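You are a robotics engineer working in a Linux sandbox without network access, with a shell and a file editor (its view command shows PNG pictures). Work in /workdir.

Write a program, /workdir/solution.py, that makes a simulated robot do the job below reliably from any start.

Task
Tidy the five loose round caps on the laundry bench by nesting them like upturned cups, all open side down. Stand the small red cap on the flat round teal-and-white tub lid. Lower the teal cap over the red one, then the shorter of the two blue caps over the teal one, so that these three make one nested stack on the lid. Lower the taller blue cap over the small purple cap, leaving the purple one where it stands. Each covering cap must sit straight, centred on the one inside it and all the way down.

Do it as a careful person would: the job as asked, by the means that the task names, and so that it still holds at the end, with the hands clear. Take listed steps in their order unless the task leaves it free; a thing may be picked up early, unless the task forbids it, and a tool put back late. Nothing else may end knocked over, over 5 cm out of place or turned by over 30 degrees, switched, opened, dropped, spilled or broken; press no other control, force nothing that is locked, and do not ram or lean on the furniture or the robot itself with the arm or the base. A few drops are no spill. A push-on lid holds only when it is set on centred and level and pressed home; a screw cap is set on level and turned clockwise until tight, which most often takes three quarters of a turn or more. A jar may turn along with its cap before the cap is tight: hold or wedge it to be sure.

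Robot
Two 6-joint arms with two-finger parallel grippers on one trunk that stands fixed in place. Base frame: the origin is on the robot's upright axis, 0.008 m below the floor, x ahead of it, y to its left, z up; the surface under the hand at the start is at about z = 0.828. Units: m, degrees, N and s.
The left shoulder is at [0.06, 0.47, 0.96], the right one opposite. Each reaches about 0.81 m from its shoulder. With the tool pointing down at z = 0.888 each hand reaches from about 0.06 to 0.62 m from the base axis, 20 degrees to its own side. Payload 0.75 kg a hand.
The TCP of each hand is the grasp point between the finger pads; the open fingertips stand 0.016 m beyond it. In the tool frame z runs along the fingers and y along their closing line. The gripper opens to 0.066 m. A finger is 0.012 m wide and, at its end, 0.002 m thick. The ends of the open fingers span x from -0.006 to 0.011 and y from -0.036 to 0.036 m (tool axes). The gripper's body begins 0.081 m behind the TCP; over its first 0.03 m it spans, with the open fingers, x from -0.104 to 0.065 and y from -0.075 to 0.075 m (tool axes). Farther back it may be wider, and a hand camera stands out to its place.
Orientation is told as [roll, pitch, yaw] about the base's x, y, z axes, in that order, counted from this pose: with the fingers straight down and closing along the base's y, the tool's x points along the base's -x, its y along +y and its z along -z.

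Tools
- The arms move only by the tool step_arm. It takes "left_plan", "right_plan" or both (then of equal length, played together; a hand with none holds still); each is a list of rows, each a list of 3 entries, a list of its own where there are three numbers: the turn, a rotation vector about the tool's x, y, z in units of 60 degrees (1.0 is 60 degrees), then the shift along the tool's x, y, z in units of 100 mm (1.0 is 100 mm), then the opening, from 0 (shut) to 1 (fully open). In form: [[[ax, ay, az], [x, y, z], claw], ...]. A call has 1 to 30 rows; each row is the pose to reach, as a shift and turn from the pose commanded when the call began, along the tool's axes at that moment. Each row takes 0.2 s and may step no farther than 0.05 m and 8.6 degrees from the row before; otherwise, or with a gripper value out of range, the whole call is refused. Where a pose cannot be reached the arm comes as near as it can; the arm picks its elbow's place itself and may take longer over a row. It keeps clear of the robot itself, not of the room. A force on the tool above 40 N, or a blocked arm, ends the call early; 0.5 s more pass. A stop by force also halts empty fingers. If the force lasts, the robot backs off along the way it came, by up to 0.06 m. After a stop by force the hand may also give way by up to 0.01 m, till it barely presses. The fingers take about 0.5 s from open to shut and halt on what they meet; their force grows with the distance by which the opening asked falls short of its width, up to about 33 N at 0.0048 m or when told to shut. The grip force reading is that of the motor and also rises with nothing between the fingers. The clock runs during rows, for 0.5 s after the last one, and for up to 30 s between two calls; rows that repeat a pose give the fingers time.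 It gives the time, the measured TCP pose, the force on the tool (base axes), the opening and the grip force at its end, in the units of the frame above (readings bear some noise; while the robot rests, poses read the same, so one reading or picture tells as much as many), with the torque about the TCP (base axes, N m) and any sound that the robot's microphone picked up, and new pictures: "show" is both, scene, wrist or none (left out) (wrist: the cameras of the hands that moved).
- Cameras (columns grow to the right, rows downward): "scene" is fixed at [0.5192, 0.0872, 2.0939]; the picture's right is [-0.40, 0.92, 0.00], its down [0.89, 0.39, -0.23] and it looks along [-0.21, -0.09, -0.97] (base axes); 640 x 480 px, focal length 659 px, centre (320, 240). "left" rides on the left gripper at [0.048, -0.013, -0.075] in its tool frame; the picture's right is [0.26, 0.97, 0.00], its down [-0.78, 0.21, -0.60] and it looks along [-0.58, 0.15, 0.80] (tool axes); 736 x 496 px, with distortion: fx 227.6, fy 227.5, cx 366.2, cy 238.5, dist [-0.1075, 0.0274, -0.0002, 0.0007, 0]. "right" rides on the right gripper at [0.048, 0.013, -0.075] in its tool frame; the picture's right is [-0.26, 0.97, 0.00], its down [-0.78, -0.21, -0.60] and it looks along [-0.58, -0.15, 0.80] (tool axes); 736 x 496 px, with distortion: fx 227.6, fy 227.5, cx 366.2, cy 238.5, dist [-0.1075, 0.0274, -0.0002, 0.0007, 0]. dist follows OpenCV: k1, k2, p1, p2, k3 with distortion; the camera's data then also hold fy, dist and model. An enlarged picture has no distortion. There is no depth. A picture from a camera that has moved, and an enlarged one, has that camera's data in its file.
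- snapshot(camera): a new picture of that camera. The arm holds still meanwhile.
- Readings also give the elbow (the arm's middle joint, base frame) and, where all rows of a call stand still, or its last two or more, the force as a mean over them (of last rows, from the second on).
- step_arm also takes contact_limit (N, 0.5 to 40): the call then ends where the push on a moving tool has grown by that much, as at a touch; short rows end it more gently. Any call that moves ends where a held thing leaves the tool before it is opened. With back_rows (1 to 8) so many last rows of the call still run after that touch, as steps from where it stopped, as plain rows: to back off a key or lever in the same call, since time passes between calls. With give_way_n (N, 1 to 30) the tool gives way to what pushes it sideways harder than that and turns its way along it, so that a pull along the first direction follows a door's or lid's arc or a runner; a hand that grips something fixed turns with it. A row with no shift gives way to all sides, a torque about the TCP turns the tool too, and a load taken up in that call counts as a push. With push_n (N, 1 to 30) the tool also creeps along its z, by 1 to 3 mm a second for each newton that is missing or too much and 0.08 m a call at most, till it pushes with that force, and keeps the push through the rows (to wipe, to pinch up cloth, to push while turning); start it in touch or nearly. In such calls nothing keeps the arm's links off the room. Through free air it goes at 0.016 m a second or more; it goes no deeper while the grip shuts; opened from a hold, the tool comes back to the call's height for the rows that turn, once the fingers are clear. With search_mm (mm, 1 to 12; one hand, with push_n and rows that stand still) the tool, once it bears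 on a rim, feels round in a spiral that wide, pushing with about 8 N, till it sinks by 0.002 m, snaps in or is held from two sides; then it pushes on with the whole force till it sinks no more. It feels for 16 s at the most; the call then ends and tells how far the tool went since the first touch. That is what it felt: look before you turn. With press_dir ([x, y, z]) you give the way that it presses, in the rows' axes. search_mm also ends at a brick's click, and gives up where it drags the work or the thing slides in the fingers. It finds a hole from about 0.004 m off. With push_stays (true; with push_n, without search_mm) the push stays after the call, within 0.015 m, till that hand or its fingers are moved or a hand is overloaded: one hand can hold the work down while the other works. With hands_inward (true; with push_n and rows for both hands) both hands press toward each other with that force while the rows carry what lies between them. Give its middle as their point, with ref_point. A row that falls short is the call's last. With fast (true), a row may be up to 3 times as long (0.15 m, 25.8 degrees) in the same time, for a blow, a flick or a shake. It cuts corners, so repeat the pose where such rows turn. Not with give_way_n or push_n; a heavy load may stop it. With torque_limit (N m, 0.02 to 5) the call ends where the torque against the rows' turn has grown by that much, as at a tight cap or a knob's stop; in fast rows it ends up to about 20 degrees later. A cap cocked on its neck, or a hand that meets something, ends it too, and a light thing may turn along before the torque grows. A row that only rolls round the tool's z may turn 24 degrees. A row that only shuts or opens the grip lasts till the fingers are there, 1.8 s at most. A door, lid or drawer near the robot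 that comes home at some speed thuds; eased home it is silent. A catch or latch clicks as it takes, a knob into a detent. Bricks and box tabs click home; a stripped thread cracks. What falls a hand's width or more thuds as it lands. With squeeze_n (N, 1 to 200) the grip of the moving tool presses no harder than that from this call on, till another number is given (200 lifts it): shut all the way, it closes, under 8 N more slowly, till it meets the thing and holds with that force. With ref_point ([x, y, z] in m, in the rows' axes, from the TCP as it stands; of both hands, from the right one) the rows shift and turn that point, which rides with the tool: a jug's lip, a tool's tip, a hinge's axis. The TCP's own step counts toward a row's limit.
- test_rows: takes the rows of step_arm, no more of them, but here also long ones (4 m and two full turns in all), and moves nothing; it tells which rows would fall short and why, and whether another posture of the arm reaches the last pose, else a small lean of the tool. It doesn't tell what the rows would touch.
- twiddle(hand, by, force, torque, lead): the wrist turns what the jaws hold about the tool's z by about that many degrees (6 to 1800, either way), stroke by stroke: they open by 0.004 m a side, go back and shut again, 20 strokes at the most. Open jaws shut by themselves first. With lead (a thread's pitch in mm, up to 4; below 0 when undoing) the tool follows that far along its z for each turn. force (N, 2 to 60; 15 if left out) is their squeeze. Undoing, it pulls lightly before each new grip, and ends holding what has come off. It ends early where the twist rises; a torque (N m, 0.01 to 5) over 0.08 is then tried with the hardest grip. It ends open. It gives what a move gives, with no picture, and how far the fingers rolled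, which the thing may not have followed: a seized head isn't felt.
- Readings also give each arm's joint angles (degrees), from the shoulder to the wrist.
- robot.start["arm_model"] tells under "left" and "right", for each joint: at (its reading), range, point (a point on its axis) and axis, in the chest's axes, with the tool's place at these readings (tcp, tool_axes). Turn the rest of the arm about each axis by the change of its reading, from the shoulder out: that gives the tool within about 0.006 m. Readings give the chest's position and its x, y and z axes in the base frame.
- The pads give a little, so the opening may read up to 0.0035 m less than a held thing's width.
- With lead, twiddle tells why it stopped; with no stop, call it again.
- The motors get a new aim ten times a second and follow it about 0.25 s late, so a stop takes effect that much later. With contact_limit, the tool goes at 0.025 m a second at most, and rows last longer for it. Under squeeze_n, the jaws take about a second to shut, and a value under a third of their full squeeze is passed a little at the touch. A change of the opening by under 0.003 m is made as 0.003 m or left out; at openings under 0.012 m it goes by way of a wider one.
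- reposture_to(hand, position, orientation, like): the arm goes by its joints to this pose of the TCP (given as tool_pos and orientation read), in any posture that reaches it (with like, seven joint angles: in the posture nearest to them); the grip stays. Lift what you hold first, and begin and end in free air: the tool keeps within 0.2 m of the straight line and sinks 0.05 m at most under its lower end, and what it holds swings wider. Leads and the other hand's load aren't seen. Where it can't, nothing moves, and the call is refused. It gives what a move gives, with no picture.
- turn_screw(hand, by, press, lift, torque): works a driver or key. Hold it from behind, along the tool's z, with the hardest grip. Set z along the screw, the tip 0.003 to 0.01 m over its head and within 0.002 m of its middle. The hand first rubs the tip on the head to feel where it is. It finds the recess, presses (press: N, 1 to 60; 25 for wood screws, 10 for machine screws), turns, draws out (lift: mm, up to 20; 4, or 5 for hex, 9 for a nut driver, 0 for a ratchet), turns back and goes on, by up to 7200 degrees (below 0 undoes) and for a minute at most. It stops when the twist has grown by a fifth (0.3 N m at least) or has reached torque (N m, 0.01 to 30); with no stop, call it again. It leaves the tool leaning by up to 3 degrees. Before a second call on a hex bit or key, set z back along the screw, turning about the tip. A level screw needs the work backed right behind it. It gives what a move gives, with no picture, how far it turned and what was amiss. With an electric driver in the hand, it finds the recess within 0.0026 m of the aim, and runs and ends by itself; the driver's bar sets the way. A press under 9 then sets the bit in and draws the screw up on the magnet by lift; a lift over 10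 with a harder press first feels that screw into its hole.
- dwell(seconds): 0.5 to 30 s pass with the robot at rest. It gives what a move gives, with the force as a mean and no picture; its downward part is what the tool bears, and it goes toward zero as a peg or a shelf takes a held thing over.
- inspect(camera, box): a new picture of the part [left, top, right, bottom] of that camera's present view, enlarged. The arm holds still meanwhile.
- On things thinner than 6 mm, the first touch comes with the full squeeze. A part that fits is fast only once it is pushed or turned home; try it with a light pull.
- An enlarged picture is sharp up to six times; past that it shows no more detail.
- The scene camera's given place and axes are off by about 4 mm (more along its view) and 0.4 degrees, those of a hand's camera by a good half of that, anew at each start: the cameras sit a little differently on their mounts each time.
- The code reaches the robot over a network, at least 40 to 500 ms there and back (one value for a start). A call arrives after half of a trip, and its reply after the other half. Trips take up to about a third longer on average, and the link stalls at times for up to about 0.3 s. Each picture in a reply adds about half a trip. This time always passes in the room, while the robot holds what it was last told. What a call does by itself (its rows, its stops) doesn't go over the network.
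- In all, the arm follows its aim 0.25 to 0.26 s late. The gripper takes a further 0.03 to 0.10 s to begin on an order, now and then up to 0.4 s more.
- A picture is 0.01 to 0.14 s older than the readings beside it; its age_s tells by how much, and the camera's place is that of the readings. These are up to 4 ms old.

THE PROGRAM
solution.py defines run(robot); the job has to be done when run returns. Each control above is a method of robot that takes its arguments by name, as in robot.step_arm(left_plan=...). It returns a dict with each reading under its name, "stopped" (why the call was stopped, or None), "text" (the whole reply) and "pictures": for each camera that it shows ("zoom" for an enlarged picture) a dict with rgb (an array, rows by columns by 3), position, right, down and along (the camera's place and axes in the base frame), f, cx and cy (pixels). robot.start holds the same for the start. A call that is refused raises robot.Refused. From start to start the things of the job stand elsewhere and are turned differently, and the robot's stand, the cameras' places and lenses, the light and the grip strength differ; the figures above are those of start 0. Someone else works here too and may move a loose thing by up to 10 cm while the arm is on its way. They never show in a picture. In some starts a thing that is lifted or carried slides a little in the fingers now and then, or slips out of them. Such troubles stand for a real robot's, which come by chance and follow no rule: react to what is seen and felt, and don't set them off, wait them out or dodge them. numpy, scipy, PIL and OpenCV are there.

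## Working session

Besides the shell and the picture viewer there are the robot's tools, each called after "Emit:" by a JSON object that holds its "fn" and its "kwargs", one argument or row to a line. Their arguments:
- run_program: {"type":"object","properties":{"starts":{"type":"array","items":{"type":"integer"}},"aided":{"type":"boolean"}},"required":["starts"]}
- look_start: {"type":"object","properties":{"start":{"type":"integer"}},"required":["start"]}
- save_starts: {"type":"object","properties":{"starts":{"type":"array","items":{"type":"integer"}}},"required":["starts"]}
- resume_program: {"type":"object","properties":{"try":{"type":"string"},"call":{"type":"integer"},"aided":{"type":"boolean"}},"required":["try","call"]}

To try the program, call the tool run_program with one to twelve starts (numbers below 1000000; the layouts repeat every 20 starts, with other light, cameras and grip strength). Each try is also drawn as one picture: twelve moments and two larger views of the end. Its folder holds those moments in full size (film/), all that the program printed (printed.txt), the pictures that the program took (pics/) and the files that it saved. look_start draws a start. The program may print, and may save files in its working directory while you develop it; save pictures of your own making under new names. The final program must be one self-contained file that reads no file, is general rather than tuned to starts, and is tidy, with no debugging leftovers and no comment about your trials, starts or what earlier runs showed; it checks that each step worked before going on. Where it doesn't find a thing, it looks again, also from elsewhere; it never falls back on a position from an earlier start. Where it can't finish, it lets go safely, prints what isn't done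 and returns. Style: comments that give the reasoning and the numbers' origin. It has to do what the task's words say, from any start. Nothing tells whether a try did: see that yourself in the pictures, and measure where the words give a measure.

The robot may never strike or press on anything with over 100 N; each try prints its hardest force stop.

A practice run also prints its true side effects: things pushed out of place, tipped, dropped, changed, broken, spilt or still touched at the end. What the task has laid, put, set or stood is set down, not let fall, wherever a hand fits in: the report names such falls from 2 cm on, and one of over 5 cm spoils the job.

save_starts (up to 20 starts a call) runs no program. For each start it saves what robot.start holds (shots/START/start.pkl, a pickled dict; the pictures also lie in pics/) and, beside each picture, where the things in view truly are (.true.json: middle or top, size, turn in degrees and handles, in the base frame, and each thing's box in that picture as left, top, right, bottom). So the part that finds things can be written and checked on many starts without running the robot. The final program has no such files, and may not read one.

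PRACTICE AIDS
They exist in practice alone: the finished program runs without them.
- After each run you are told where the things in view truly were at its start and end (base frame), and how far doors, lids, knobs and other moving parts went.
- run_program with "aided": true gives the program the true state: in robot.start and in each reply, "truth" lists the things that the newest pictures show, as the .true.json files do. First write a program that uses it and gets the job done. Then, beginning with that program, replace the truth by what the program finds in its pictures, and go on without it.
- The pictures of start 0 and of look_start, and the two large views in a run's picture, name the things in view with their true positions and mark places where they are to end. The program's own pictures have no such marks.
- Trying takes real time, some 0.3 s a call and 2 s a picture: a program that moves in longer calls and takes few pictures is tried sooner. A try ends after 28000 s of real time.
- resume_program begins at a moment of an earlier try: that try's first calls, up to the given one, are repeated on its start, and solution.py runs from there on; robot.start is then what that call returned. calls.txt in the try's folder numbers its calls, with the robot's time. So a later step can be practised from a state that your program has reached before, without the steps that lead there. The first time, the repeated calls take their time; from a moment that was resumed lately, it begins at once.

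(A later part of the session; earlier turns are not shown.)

Emit:
{"fn": "run_program", "kwargs": {
  "starts": [1104,22705,338106,47,90908,512329,7710,661231,148592,3033,805474,270015]
}}

```text
start 1104: the program ran to its end; ended at 367 s after 254 calls; force stops 0; side effects: none; picture: runs/019_start1104/film.png
truly, at the start (base frame, m): lid middle [0.292, 0.179, 0.843], turned -89.0 degrees; lid middle [0.393, 0.07, 0.834], turned -89.0 degrees; lid middle [0.392, 0.24, 0.847], turned -89.0 degrees; lid middle [0.425, -0.1, 0.849], turned -89.0 degrees; lid middle [0.315, -0.161, 0.855], turned -89.0 degrees; lid middle [0.294, -0.041, 0.841], turned -89.0 degrees; plastic hanger middle [0.612, 0.487, 0.832], turned -89.0 degrees
truly, at the end (base frame, m): lid middle [0.393, 0.07, 0.853], turned -112.0 degrees; lid middle [0.393, 0.07, 0.834], turned -89.0 degrees; lid middle [0.392, 0.072, 0.857], turned -105.0 degrees; lid middle [0.392, 0.072, 0.859], turned -75.0 degrees; lid middle [0.295, -0.043, 0.855], turned -79.0 degrees; lid middle [0.294, -0.041, 0.841], turned -89.0 degrees; sponge middle [0.524, -0.514, 0.845]; plastic hanger middle [0.612, 0.487, 0.832], turned -89.0 degrees; fan swing button middle [0.567, -0.404, 0.845], slid to -0.0 (shut 0.0, open 0.002); fan remote middle [0.583, -0.413, 0.837], turned -94.0 degrees; fan speed button middle [0.592, -0.406, 0.845], slid to -0.0 (shut 0.0, open 0.002); drying rack remote middle [0.582, -0.328, 0.837], turned -85.0 degrees; fan remote power button middle [0.617, -0.408, 0.845], slid to -0.0 (shut 0.0, open 0.002); clothes peg middle [0.638, -0.526, 0.834], turned -14.0 degrees; peg jaw middle [0.644, -0.52, 0.834], turned to -0.0 degrees (shut 0.0, open 16.0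)
truly, parts that move: fan swing button slides from 0 (shut) to 2 (open) mm: -0 at the start, -0 to -0 on the way, -0 at the end; fan speed button slides from 0 (shut) to 2 (open) mm: -0 at the start, -0 to -0 on the way, -0 at the end; fan remote power button slides from 0 (shut) to 2 (open) mm: -0 at the start, -0 to -0 on the way, -0 at the end; peg jaw turns from 0 (shut) to 16 (open) degrees: -0 at the start, -0 to -0 on the way, -0 at the end; rack stop button slides from 0 (shut) to 2 (open) mm: -0 at the start, -0 to -0 on the way, -0 at the end; rack up button slides from 0 (shut) to 2 (open) mm: -0 at the start, -0 to -0 on the way, -0 at the end

start 22705: the program ran to its end; ended at 527 s after 327 calls; force stops 0; side effects: none; picture: runs/019_start22705/film.png
truly, at the start (base frame, m): lid middle [0.324, 0.177, 0.829], turned -85.0 degrees; lid middle [0.432, 0.076, 0.82], turned -85.0 degrees; lid middle [0.418, 0.245, 0.833], turned -85.0 degrees; lid middle [0.476, -0.091, 0.835], turned -85.0 degrees; lid middle [0.372, -0.16, 0.841], turned -85.0 degrees; lid middle [0.342, -0.042, 0.827], turned -85.0 degrees; plastic hanger middle [0.62, 0.508, 0.818], turned -85.0 degrees
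truly, at the end (base frame, m): lid middle [0.433, 0.075, 0.838], turned -84.0 degrees; lid middle [0.433, 0.075, 0.82], turned -85.0 degrees; lid middle [0.432, 0.075, 0.842], turned -100.0 degrees; lid middle [0.431, 0.075, 0.844], turned -71.0 degrees; lid middle [0.342, -0.043, 0.841], turned -74.0 degrees; lid middle [0.342, -0.042, 0.827], turned -85.0 degrees; plastic hanger middle [0.62, 0.508, 0.818], turned -85.0 degrees; sponge middle [0.605, -0.497, 0.831]; rack light button middle [0.608, -0.306, 0.83], slid to -0.0 (shut 0.0, open 0.002); fan swing button middle [0.641, -0.384, 0.83], slid to -0.0 (shut 0.0, open 0.002); fan remote middle [0.657, -0.392, 0.822], turned -90.0 degrees; drying rack remote middle [0.65, -0.308, 0.822], turned -81.0 degrees
truly, parts that move: rack light button slides from 0 (shut) to 2 (open) mm: -0 at the start, -0 to -0 on the way, -0 at the end; fan swing button slides from 0 (shut) to 2 (open) mm: -0 at the start, -0 to -0 on the way, -0 at the end; rack down button slides from 0 (shut) to 2 (open) mm: -0 at the start, -0 to -0 on the way, -0 at the end; fan speed button slides from 0 (shut) to 2 (open) mm: -0 at the start, -0 to -0 on the way, -0 at the end; rack stop button slides from 0 (shut) to 2 (open) mm: -0 at the start, -0 to -0 on the way, -0 at the end; fan remote power button slides from 0 (shut) to 2 (open) mm: -0 at the start, -0 to -0 on the way, -0 at the end; rack up button slides from 0 (shut) to 2 (open) mm: -0 at the start, -0 to -0 on the way, -0 at the end

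start 338106: the program ran to its end; ended at 307 s after 221 calls; force stops 0; side effects: none; picture: runs/019_start338106/film.png
truly, at the start (base frame, m): lid middle [0.354, 0.167, 0.827], turned -84.0 degrees; lid middle [0.464, 0.068, 0.818], turned -84.0 degrees; lid middle [0.447, 0.237, 0.831], turned -84.0 degrees; lid middle [0.511, -0.098, 0.833], turned -84.0 degrees; lid middle [0.408, -0.169, 0.839], turned -84.0 degrees; lid middle [0.376, -0.051, 0.825], turned -84.0 degrees
truly, at the end (base frame, m): lid middle [0.464, 0.068, 0.836], turned -83.0 degrees; lid middle [0.464, 0.068, 0.818], turned -84.0 degrees; lid middle [0.464, 0.069, 0.84], turned -98.0 degrees; lid middle [0.463, 0.069, 0.842], turned -34.0 degrees; lid middle [0.377, -0.051, 0.839], turned -72.0 degrees; lid middle [0.376, -0.051, 0.825], turned -84.0 degrees; plastic hanger middle [0.644, 0.503, 0.816], turned -84.0 degrees; sponge middle [0.648, -0.501, 0.829]; fan remote middle [0.697, -0.396, 0.82], turned -89.0 degrees
truly, parts that move: fan swing button slides from 0 (shut) to 2 (open) mm: -0 at the start, -0 to -0 on the way, -0 at the end; rack down button slides from 0 (shut) to 2 (open) mm: -0 at the start, -0 to -0 on the way, -0 at the end; fan speed button slides from 0 (shut) to 2 (open) mm: -0 at the start, -0 to -0 on the way, -0 at the end; rack up button slides from 0 (shut) to 2 (open) mm: -0 at the start, -0 to -0 on the way, -0 at the end; rack stop button slides from 0 (shut) to 2 (open) mm: -0 at the start, -0 to -0 on the way, -0 at the end; rack light button slides from 0 (shut) to 2 (open) mm: -0 at the start, -0 to -0 on the way, -0 at the end

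start 47: the program ran to its end; ended at 319 s after 234 calls; force stops 0; side effects: none; picture: runs/019_start47/film.png
truly, at the start (base frame, m): lid middle [0.334, 0.182, 0.839], turned -87.0 degrees; lid middle [0.44, 0.077, 0.83], turned -87.0 degrees; lid middle [0.431, 0.247, 0.843], turned -87.0 degrees; lid middle [0.478, -0.091, 0.845], turned -87.0 degrees; lid middle [0.372, -0.156, 0.851], turned -87.0 degrees; lid middle [0.346, -0.037, 0.837], turned -87.0 degrees
truly, at the end (base frame, m): lid middle [0.44, 0.076, 0.849], turned -85.0 degrees; lid middle [0.44, 0.077, 0.83], turned -87.0 degrees; lid middle [0.44, 0.077, 0.853], turned -101.0 degrees; lid middle [0.44, 0.077, 0.855], turned -97.0 degrees; lid middle [0.346, -0.037, 0.851], turned -75.0 degrees; lid middle [0.346, -0.037, 0.837], turned -87.0 degrees; sponge middle [0.595, -0.5, 0.842]; plastic hanger middle [0.641, 0.503, 0.828], turned -87.0 degrees; fan swing button middle [0.634, -0.389, 0.841], slid to -0.0 (shut 0.0, open 0.002); fan remote middle [0.649, -0.397, 0.833], turned -92.0 degrees; fan speed button middle [0.659, -0.39, 0.841], slid to -0.0 (shut 0.0, open 0.002); drying rack remote middle [0.645, -0.313, 0.833], turned -83.0 degrees; clothes peg middle [0.709, -0.508, 0.83], turned -12.0 degrees; peg jaw middle [0.715, -0.502, 0.83], turned to -0.0 degrees (shut 0.0, open 16.0)
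truly, parts that move: fan swing button slides from 0 (shut) to 2 (open) mm: -0 at the start, -0 to -0 on the way, -0 at the end; fan speed button slides from 0 (shut) to 2 (open) mm: -0 at the start, -0 to -0 on the way, -0 at the end; fan remote power button slides from 0 (shut) to 2 (open) mm: -0 at the start, -0 to -0 on the way, -0 at the end; peg jaw turns from 0 (shut) to 16 (open) degrees: -0 at the start, -0 to -0 on the way, -0 at the end; rack stop button slides from 0 (shut) to 2 (open) mm: -0 at the start, -0 to -0 on the way, -0 at the end; rack up button slides from 0 (shut) to 2 (open) mm: -0 at the start, -0 to -0 on the way, -0 at the end

start 90908: the program ran to its end; ended at 327 s after 248 calls; force stops 0; side effects: none; picture: runs/019_start90908/film.png
truly, at the start (base frame, m): lid middle [0.383, 0.169, 0.831], turned -95.0 degrees; lid middle [0.473, 0.051, 0.822], turned -95.0 degrees; lid middle [0.489, 0.22, 0.835], turned -95.0 degrees; lid middle [0.487, -0.121, 0.837], turned -95.0 degrees; lid middle [0.372, -0.171, 0.843], turned -95.0 degrees; lid middle [0.363, -0.05, 0.829], turned -95.0 degrees; rack light button middle [0.579, -0.356, 0.833], slid to -0.0 (shut 0.0, open 0.002); rack down button middle [0.604, -0.356, 0.833], slid to -0.0 (shut 0.0, open 0.002); rack stop button middle [0.629, -0.357, 0.833], slid to -0.0 (shut 0.0, open 0.002); drying rack remote middle [0.62, -0.365, 0.825], turned -91.0 degrees; rack up button middle [0.654, -0.357, 0.833], slid to -0.0 (shut 0.0, open 0.002)
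truly, at the end (base frame, m): lid middle [0.474, 0.051, 0.841], turned -98.0 degrees; lid middle [0.473, 0.05, 0.822], turned -95.0 degrees; lid middle [0.473, 0.051, 0.845], turned -110.0 degrees; lid middle [0.473, 0.052, 0.847], turned -103.0 degrees; lid middle [0.363, -0.048, 0.843], turned -86.0 degrees; lid middle [0.363, -0.05, 0.829], turned -95.0 degrees; sponge middle [0.543, -0.543, 0.833]; fan swing button middle [0.598, -0.439, 0.833], slid to -0.0 (shut 0.0, open 0.002); rack light button middle [0.579, -0.356, 0.833], slid to -0.0 (shut 0.0, open 0.002); fan remote middle [0.612, -0.449, 0.825], turned -100.0 degrees; fan speed button middle [0.623, -0.443, 0.833], slid to -0.0 (shut 0.0, open 0.002); rack down button middle [0.604, -0.356, 0.833], slid to -0.0 (shut 0.0, open 0.002); drying rack remote middle [0.62, -0.365, 0.825], turned -91.0 degrees; fan remote power button middle [0.647, -0.447, 0.833], slid to -0.0 (shut 0.0, open 0.002); rack stop button middle [0.629, -0.357, 0.833], slid to -0.0 (shut 0.0, open 0.002); rack up button middle [0.654, -0.357, 0.833], slid to -0.0 (shut 0.0, open 0.002)
truly, parts that move: rack light button slides from 0 (shut) to 2 (open) mm: -0 at the start, -0 to -0 on the way, -0 at the end; rack down button slides from 0 (shut) to 2 (open) mm: -0 at the start, -0 to -0 on the way, -0 at the end; rack stop button slides from 0 (shut) to 2 (open) mm: -0 at the start, -0 to -0 on the way, -0 at the end; rack up button slides from 0 (shut) to 2 (open) mm: -0 at the start, -0 to -0 on the way, -0 at the end; fan swing button slides from 0 (shut) to 2 (open) mm: -0 at the start, -0 to -0 on the way, -0 at the end; fan speed button slides from 0 (shut) to 2 (open) mm: -0 at the start, -0 to -0 on the way, -0 at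 the end; fan remote power button slides from 0 (shut) to 2 (open) mm: -0 at the start, -0 to -0 on the way, -0 at the end

start 512329: the program ran to its end; ended at 420 s after 250 calls; force stops 0; side effects: none; picture: runs/019_start512329/film.png
truly, at the start (base frame, m): lid middle [0.369, 0.145, 0.837], turned -84.0 degrees; lid middle [0.48, 0.046, 0.828], turned -84.0 degrees; lid middle [0.462, 0.215, 0.841], turned -84.0 degrees; lid middle [0.528, -0.119, 0.843], turned -84.0 degrees; lid middle [0.425, -0.191, 0.849], turned -84.0 degrees; lid middle [0.392, -0.074, 0.835], turned -84.0 degrees
truly, at the end (base frame, m): lid middle [0.48, 0.047, 0.847], turned -82.0 degrees; lid middle [0.48, 0.046, 0.828], turned -84.0 degrees; lid middle [0.48, 0.048, 0.851], turned -96.0 degrees; lid middle [0.479, 0.048, 0.853], turned -34.0 degrees; lid middle [0.392, -0.072, 0.849], turned -72.0 degrees; lid middle [0.392, -0.074, 0.835], turned -84.0 degrees; plastic hanger middle [0.657, 0.483, 0.826], turned -84.0 degrees; sponge middle [0.667, -0.522, 0.839]; rack light button middle [0.665, -0.331, 0.839], slid to -0.0 (shut 0.0, open 0.002)
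truly, parts that move: rack light button slides from 0 (shut) to 2 (open) mm: -0 at the start, -0 to -0 on the way, -0 at the end; fan swing button slides from 0 (shut) to 2 (open) mm: -0 at the start, -0 to -0 on the way, -0 at the end; rack down button slides from 0 (shut) to 2 (open) mm: -0 at the start, -0 to -0 on the way, -0 at the end; rack up button slides from 0 (shut) to 2 (open) mm: -0 at the start, -0 to -0 on the way, -0 at the end; fan speed button slides from 0 (shut) to 2 (open) mm: -0 at the start, -0 to -0 on the way, -0 at the end

start 7710: the program ran to its end; ended at 456 s after 240 calls; force stops 0; side effects: none; picture: runs/019_start7710/film.png
truly, at the start (base frame, m): lid middle [0.373, 0.13, 0.825], turned -84.0 degrees; lid middle [0.484, 0.031, 0.816], turned -84.0 degrees; lid middle [0.466, 0.2, 0.829], turned -84.0 degrees; lid middle [0.532, -0.135, 0.831], turned -84.0 degrees; lid middle [0.429, -0.206, 0.837], turned -84.0 degrees; lid middle [0.396, -0.089, 0.823], turned -84.0 degrees
truly, at the end (base frame, m): lid middle [0.484, 0.03, 0.835], turned -97.0 degrees; lid middle [0.484, 0.031, 0.816], turned -84.0 degrees; lid middle [0.484, 0.03, 0.839], turned -96.0 degrees; lid middle [0.484, 0.03, 0.841], turned -70.0 degrees; lid middle [0.396, -0.088, 0.837], turned -72.0 degrees; lid middle [0.396, -0.089, 0.823], turned -84.0 degrees; plastic hanger middle [0.66, 0.467, 0.814], turned -84.0 degrees; sponge middle [0.671, -0.537, 0.827]; rack light button middle [0.669, -0.346, 0.827], slid to -0.0 (shut 0.0, open 0.002); rack down button middle [0.693, -0.342, 0.827], slid to -0.0 (shut 0.0, open 0.002)
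truly, parts that move: rack light button slides from 0 (shut) to 2 (open) mm: -0 at the start, -0 to -0 on the way, -0 at the end; fan swing button slides from 0 (shut) to 2 (open) mm: -0 at the start, -0 to -0 on the way, -0 at the end; rack down button slides from 0 (shut) to 2 (open) mm: -0 at the start, -0 to -0 on the way, -0 at the end; rack stop button slides from 0 (shut) to 2 (open) mm: -0 at the start, -0 to -0 on the way, -0 at the end; rack up button slides from 0 (shut) to 2 (open) mm: -0 at the start, -0 to -0 on the way, -0 at the end

start 661231: the program ran to its end; ended at 329 s after 215 calls; force stops 0; side effects: none; picture: runs/019_start661231/film.png
truly, at the start (base frame, m): lid middle [0.371, 0.146, 0.84], turned -94.0 degrees; lid middle [0.463, 0.029, 0.831], turned -94.0 degrees; lid middle [0.476, 0.198, 0.844], turned -94.0 degrees; lid middle [0.48, -0.143, 0.846], turned -94.0 degrees; lid middle [0.366, -0.195, 0.852], turned -94.0 degrees; lid middle [0.355, -0.073, 0.838], turned -94.0 degrees; plastic hanger middle [0.716, 0.426, 0.83], turned -94.0 degrees; rack light button middle [0.577, -0.376, 0.842], slid to -0.0 (shut 0.0, open 0.002); rack down button middle [0.602, -0.376, 0.842], slid to -0.0 (shut 0.0, open 0.002); rack stop button middle [0.627, -0.376, 0.842], slid to -0.0 (shut 0.0, open 0.002); drying rack remote middle [0.618, -0.384, 0.834], turned -90.0 degrees
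truly, at the end (base frame, m): lid middle [0.464, 0.028, 0.85], turned -95.0 degrees; lid middle [0.464, 0.028, 0.831], turned -94.0 degrees; lid middle [0.464, 0.028, 0.854], turned -107.0 degrees; lid middle [0.464, 0.028, 0.856], turned -79.0 degrees; lid middle [0.356, -0.074, 0.852], turned -83.0 degrees; lid middle [0.355, -0.073, 0.838], turned -94.0 degrees; sponge middle [0.544, -0.564, 0.843]; rack light button middle [0.577, -0.376, 0.842], slid to -0.0 (shut 0.0, open 0.002); fan swing button middle [0.597, -0.458, 0.842], slid to -0.0 (shut 0.0, open 0.002); fan remote middle [0.611, -0.469, 0.834], turned -99.0 degrees; rack down button middle [0.602, -0.376, 0.842], slid to -0.0 (shut 0.0, open 0.002); fan speed button middle [0.622, -0.462, 0.842], slid to -0.0 (shut 0.0, open 0.002); drying rack remote middle [0.618, -0.384, 0.834], turned -90.0 degrees; rack stop button middle [0.627, -0.376, 0.842], slid to -0.0 (shut 0.0, open 0.002); fan remote power button middle [0.646, -0.466, 0.842], slid to -0.0 (shut 0.0, open 0.002); rack up button middle [0.652, -0.376, 0.842], slid to -0.0 (shut 0.0, open 0.002)
truly, parts that move: rack light button slides from 0 (shut) to 2 (open) mm: -0 at the start, -0 to -0 on the way, -0 at the end; rack down button slides from 0 (shut) to 2 (open) mm: -0 at the start, -0 to -0 on the way, -0 at the end; rack stop button slides from 0 (shut) to 2 (open) mm: -0 at the start, -0 to -0 on the way, -0 at the end; fan swing button slides from 0 (shut) to 2 (open) mm: -0 at the start, -0 to -0 on the way, -0 at the end; fan speed button slides from 0 (shut) to 2 (open) mm: -0 at the start, -0 to -0 on the way, -0 at the end; fan remote power button slides from 0 (shut) to 2 (open) mm: -0 at the start, -0 to -0 on the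 way, -0 at the end; rack up button slides from 0 (shut) to 2 (open) mm: -0 at the start, -0 to -0 on the way, -0 at the end

start 148592: the program ran to its end; ended at 478 s after 263 calls; force stops 0; side effects: none; picture: runs/019_start148592/film.png
truly, at the start (base frame, m): lid middle [0.327, 0.175, 0.839], turned -85.0 degrees; lid middle [0.436, 0.074, 0.829], turned -85.0 degrees; lid middle [0.421, 0.244, 0.843], turned -85.0 degrees; lid middle [0.482, -0.092, 0.845], turned -85.0 degrees; lid middle [0.378, -0.162, 0.851], turned -85.0 degrees; lid middle [0.347, -0.044, 0.837], turned -85.0 degrees
truly, at the end (base frame, m): lid middle [0.436, 0.074, 0.848], turned -85.0 degrees; lid middle [0.436, 0.074, 0.829], turned -85.0 degrees; lid middle [0.437, 0.074, 0.852], turned -99.0 degrees; lid middle [0.437, 0.074, 0.854], turned -71.0 degrees; lid middle [0.348, -0.043, 0.851], turned -73.0 degrees; lid middle [0.347, -0.044, 0.837], turned -85.0 degrees; plastic hanger middle [0.619, 0.508, 0.828], turned -85.0 degrees; sponge middle [0.615, -0.496, 0.841]; fan swing button middle [0.649, -0.383, 0.84], slid to -0.0 (shut 0.0, open 0.002); fan remote middle [0.666, -0.391, 0.832], turned -90.0 degrees; fan speed button middle [0.674, -0.383, 0.84], slid to -0.0 (shut 0.0, open 0.002)
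truly, parts that move: fan swing button slides from 0 (shut) to 2 (open) mm: -0 at the start, -0 to -0 on the way, -0 at the end; fan speed button slides from 0 (shut) to 2 (open) mm: -0 at the start, -0 to -0 on the way, -0 at the end; fan remote power button slides from 0 (shut) to 2 (open) mm: -0 at the start, -0 to -0 on the way, -0 at the end; rack down button slides from 0 (shut) to 2 (open) mm: -0 at the start, -0 to -0 on the way, -0 at the end; rack up button slides from 0 (shut) to 2 (open) mm: -0 at the start, -0 to -0 on the way, -0 at the end

start 3033: the program ran to its end; ended at 301 s after 219 calls; force stops 0; side effects: none; picture: runs/019_start3033/film.png
truly, at the start (base frame, m): lid middle [0.369, 0.143, 0.835], turned -91.0 degrees; lid middle [0.467, 0.031, 0.825], turned -91.0 degrees; lid middle [0.47, 0.201, 0.839], turned -91.0 degrees; lid middle [0.493, -0.14, 0.841], turned -91.0 degrees; lid middle [0.382, -0.198, 0.847], turned -91.0 degrees; lid middle [0.364, -0.077, 0.833], turned -91.0 degrees
truly, at the end (base frame, m): lid middle [0.467, 0.031, 0.844], turned -94.0 degrees; lid middle [0.467, 0.03, 0.825], turned -91.0 degrees; lid middle [0.466, 0.032, 0.848], turned -103.0 degrees; lid middle [0.465, 0.031, 0.85], turned -77.0 degrees; lid middle [0.366, -0.077, 0.847], turned -79.0 degrees; lid middle [0.364, -0.077, 0.833], turned -91.0 degrees; sponge middle [0.579, -0.557, 0.837]; rack light button middle [0.602, -0.367, 0.836], slid to -0.0 (shut 0.0, open 0.002); fan swing button middle [0.626, -0.448, 0.836], slid to -0.0 (shut 0.0, open 0.002); rack down button middle [0.627, -0.366, 0.836], slid to -0.0 (shut 0.0, open 0.002); fan remote middle [0.641, -0.458, 0.828], turned -96.0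 degrees; fan speed button middle [0.651, -0.451, 0.836], slid to -0.0 (shut 0.0, open 0.002); plastic hanger middle [0.698, 0.441, 0.824], turned -91.0 degrees; drying rack remote middle [0.643, -0.373, 0.828], turned -87.0 degrees; rack stop button middle [0.652, -0.365, 0.836], slid to -0.0 (shut 0.0, open 0.002); rack up button middle [0.677, -0.363, 0.836], slid to -0.0 (shut 0.0, open 0.002)
truly, parts that move: peg jaw turns from 0 (shut) to 16 (open) degrees: -0 at the start, -0 to -0 on the way, -0 at the end; rack light button slides from 0 (shut) to 2 (open) mm: -0 at the start, -0 to -0 on the way, -0 at the end; fan swing button slides from 0 (shut) to 2 (open) mm: -0 at the start, -0 to -0 on the way, -0 at the end; rack down button slides from 0 (shut) to 2 (open) mm: -0 at the start, -0 to -0 on the way, -0 at the end; fan speed button slides from 0 (shut) to 2 (open) mm: -0 at the start, -0 to -0 on the way, -0 at the end; rack stop button slides from 0 (shut) to 2 (open) mm: -0 at the start, -0 to -0 on the way, -0 at the end; fan remote power button slides from 0 (shut) to 2 (open) mm: -0 at the start, -0 to -0 on the way, -0 at the end; rack up button slides from 0 (shut) to 2 (open) mm: -0 at the start, -0 to -0 on the way, -0 at the end

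start 805474: the program ran to its end; ended at 381 s after 232 calls; force stops 0; side effects: none; picture: runs/019_start805474/film.png
truly, at the start (base frame, m): lid middle [0.318, 0.149, 0.831], turned -88.0 degrees; lid middle [0.422, 0.042, 0.822], turned -88.0 degrees; lid middle [0.416, 0.212, 0.835], turned -88.0 degrees; lid middle [0.458, -0.127, 0.837], turned -88.0 degrees; lid middle [0.35, -0.19, 0.843], turned -88.0 degrees; lid middle [0.326, -0.071, 0.829], turned -88.0 degrees
truly, at the end (base frame, m): lid middle [0.422, 0.042, 0.841], turned -86.0 degrees; lid middle [0.422, 0.042, 0.822], turned -88.0 degrees; lid middle [0.422, 0.041, 0.845], turned -101.0 degrees; lid middle [0.422, 0.042, 0.847], turned -74.0 degrees; lid middle [0.327, -0.071, 0.843], turned -74.0 degrees; lid middle [0.326, -0.071, 0.829], turned -88.0 degrees; sponge middle [0.568, -0.538, 0.833]; plastic hanger middle [0.629, 0.465, 0.82], turned -88.0 degrees; rack light button middle [0.58, -0.347, 0.833], slid to -0.0 (shut 0.0, open 0.002); fan swing button middle [0.609, -0.427, 0.833], slid to -0.0 (shut 0.0, open 0.002); rack down button middle [0.604, -0.345, 0.833], slid to -0.0 (shut 0.0, open 0.002); fan remote middle [0.624, -0.436, 0.825], turned -93.0 degrees; fan speed button middle [0.634, -0.428, 0.833], slid to -0.0 (shut 0.0, open 0.002); drying rack remote middle [0.621, -0.351, 0.825], turned -84.0 degrees; rack stop button middle [0.629, -0.342, 0.833], slid to -0.0 (shut 0.0, open 0.002); rack up button middle [0.654, -0.339, 0.833], slid to -0.0 (shut 0.0, open 0.002)
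truly, parts that move: rack light button slides from 0 (shut) to 2 (open) mm: -0 at the start, -0 to -0 on the way, -0 at the end; fan swing button slides from 0 (shut) to 2 (open) mm: -0 at the start, -0 to -0 on the way, -0 at the end; rack down button slides from 0 (shut) to 2 (open) mm: -0 at the start, -0 to -0 on the way, -0 at the end; fan speed button slides from 0 (shut) to 2 (open) mm: -0 at the start, -0 to -0 on the way, -0 at the end; rack stop button slides from 0 (shut) to 2 (open) mm: -0 at the start, -0 to -0 on the way, -0 at the end; fan remote power button slides from 0 (shut) to 2 (open) mm: -0 at the start, -0 to -0 on the way, -0 at the end; rack up button slides from 0 (shut) to 2 (open) mm: -0 at the start, -0 to -0 on the way, -0 at the end; peg jaw turns from 0 (shut) to 16 (open) degrees: -0 at the start, -0 to -0 on the way, -0 at the end

start 270015: the program ran to its end; ended at 550 s after 378 calls; force stops 0; side effects: none; picture: runs/019_start270015/film.png
truly, at the start (base frame, m): lid middle [0.352, 0.187, 0.834], turned -87.0 degrees; lid middle [0.458, 0.083, 0.825], turned -87.0 degrees; lid middle [0.448, 0.253, 0.838], turned -87.0 degrees; lid middle [0.498, -0.085, 0.84], turned -87.0 degrees; lid middle [0.392, -0.151, 0.846], turned -87.0 degrees; lid middle [0.365, -0.032, 0.832], turned -87.0 degrees; plastic hanger middle [0.656, 0.51, 0.823], turned -87.0 degrees
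truly, at the end (base frame, m): lid middle [0.457, 0.084, 0.843], turned -86.0 degrees; lid middle [0.459, 0.083, 0.825], turned -87.0 degrees; lid middle [0.457, 0.083, 0.847], turned -100.0 degrees; lid middle [0.456, 0.085, 0.849], turned -98.0 degrees; lid middle [0.364, -0.033, 0.846], turned -74.0 degrees; lid middle [0.365, -0.032, 0.832], turned -87.0 degrees; plastic hanger middle [0.656, 0.51, 0.823], turned -87.0 degrees; sponge middle [0.617, -0.494, 0.836]; fan swing button middle [0.655, -0.382, 0.835], slid to -0.0 (shut 0.0, open 0.002); fan remote middle [0.671, -0.39, 0.827], turned -92.0 degrees; drying rack remote middle [0.666, -0.305, 0.827], turned -83.0 degrees
truly, parts that move: fan swing button slides from 0 (shut) to 2 (open) mm: -0 at the start, -0 to -0 on the way, -0 at the end; fan speed button slides from 0 (shut) to 2 (open) mm: -0 at the start, -0 to -0 on the way, -0 at the end; fan remote power button slides from 0 (shut) to 2 (open) mm: -0 at the start, -0 to -0 on the way, -0 at the end; rack stop button slides from 0 (shut) to 2 (open) mm: -0 at the start, -0 to -0 on the way, -0 at the end; rack up button slides from 0 (shut) to 2 (open) mm: -0 at the start, -0 to -0 on the way, -0 at the end; rack down button slides from 0 (shut) to 2 (open) mm: -0 at the start, -0 to -0 on the way, -0 at the end; rack light button slides from 0 (shut) to 2 (open) mm: -0 at the start, -0 to -0 on the way, -0 at the end
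```

```bash
cd /workdir && cmp solution.py dev/main.py && echo same && wc -l solution.py && ls runs | grep '^019' && for d in runs/019_*; do echo $d $(wc -l < $d/calls.txt) reposture=$(grep -c reposture $d/calls.txt) printed=$(wc -c < $d/printed.txt); done; ls runs/019_start270015 | head -20
```

```text
same
1368 solution.py
019_start1104
019_start148592
019_start22705
019_start270015
019_start3033
019_start338106
019_start47
019_start512329
019_start661231
019_start7710
019_start805474
019_start90908
runs/019_start1104 254 reposture=6 printed=0
runs/019_start148592 263 reposture=6 printed=0
runs/019_start22705 327 reposture=8 printed=0
runs/019_start270015 378 reposture=8 printed=0
runs/019_start3033 219 reposture=6 printed=0
runs/019_start338106 221 reposture=6 printed=0
runs/019_start47 234 reposture=6 printed=0
runs/019_start512329 250 reposture=6 printed=0
runs/019_start661231 215 reposture=6 printed=0
runs/019_start7710 240 reposture=6 printed=0
runs/019_start805474 232 reposture=6 printed=0
runs/019_start90908 248 reposture=6 printed=0
calls.txt
film
film.png
pics
printed.txt
solution.py
```

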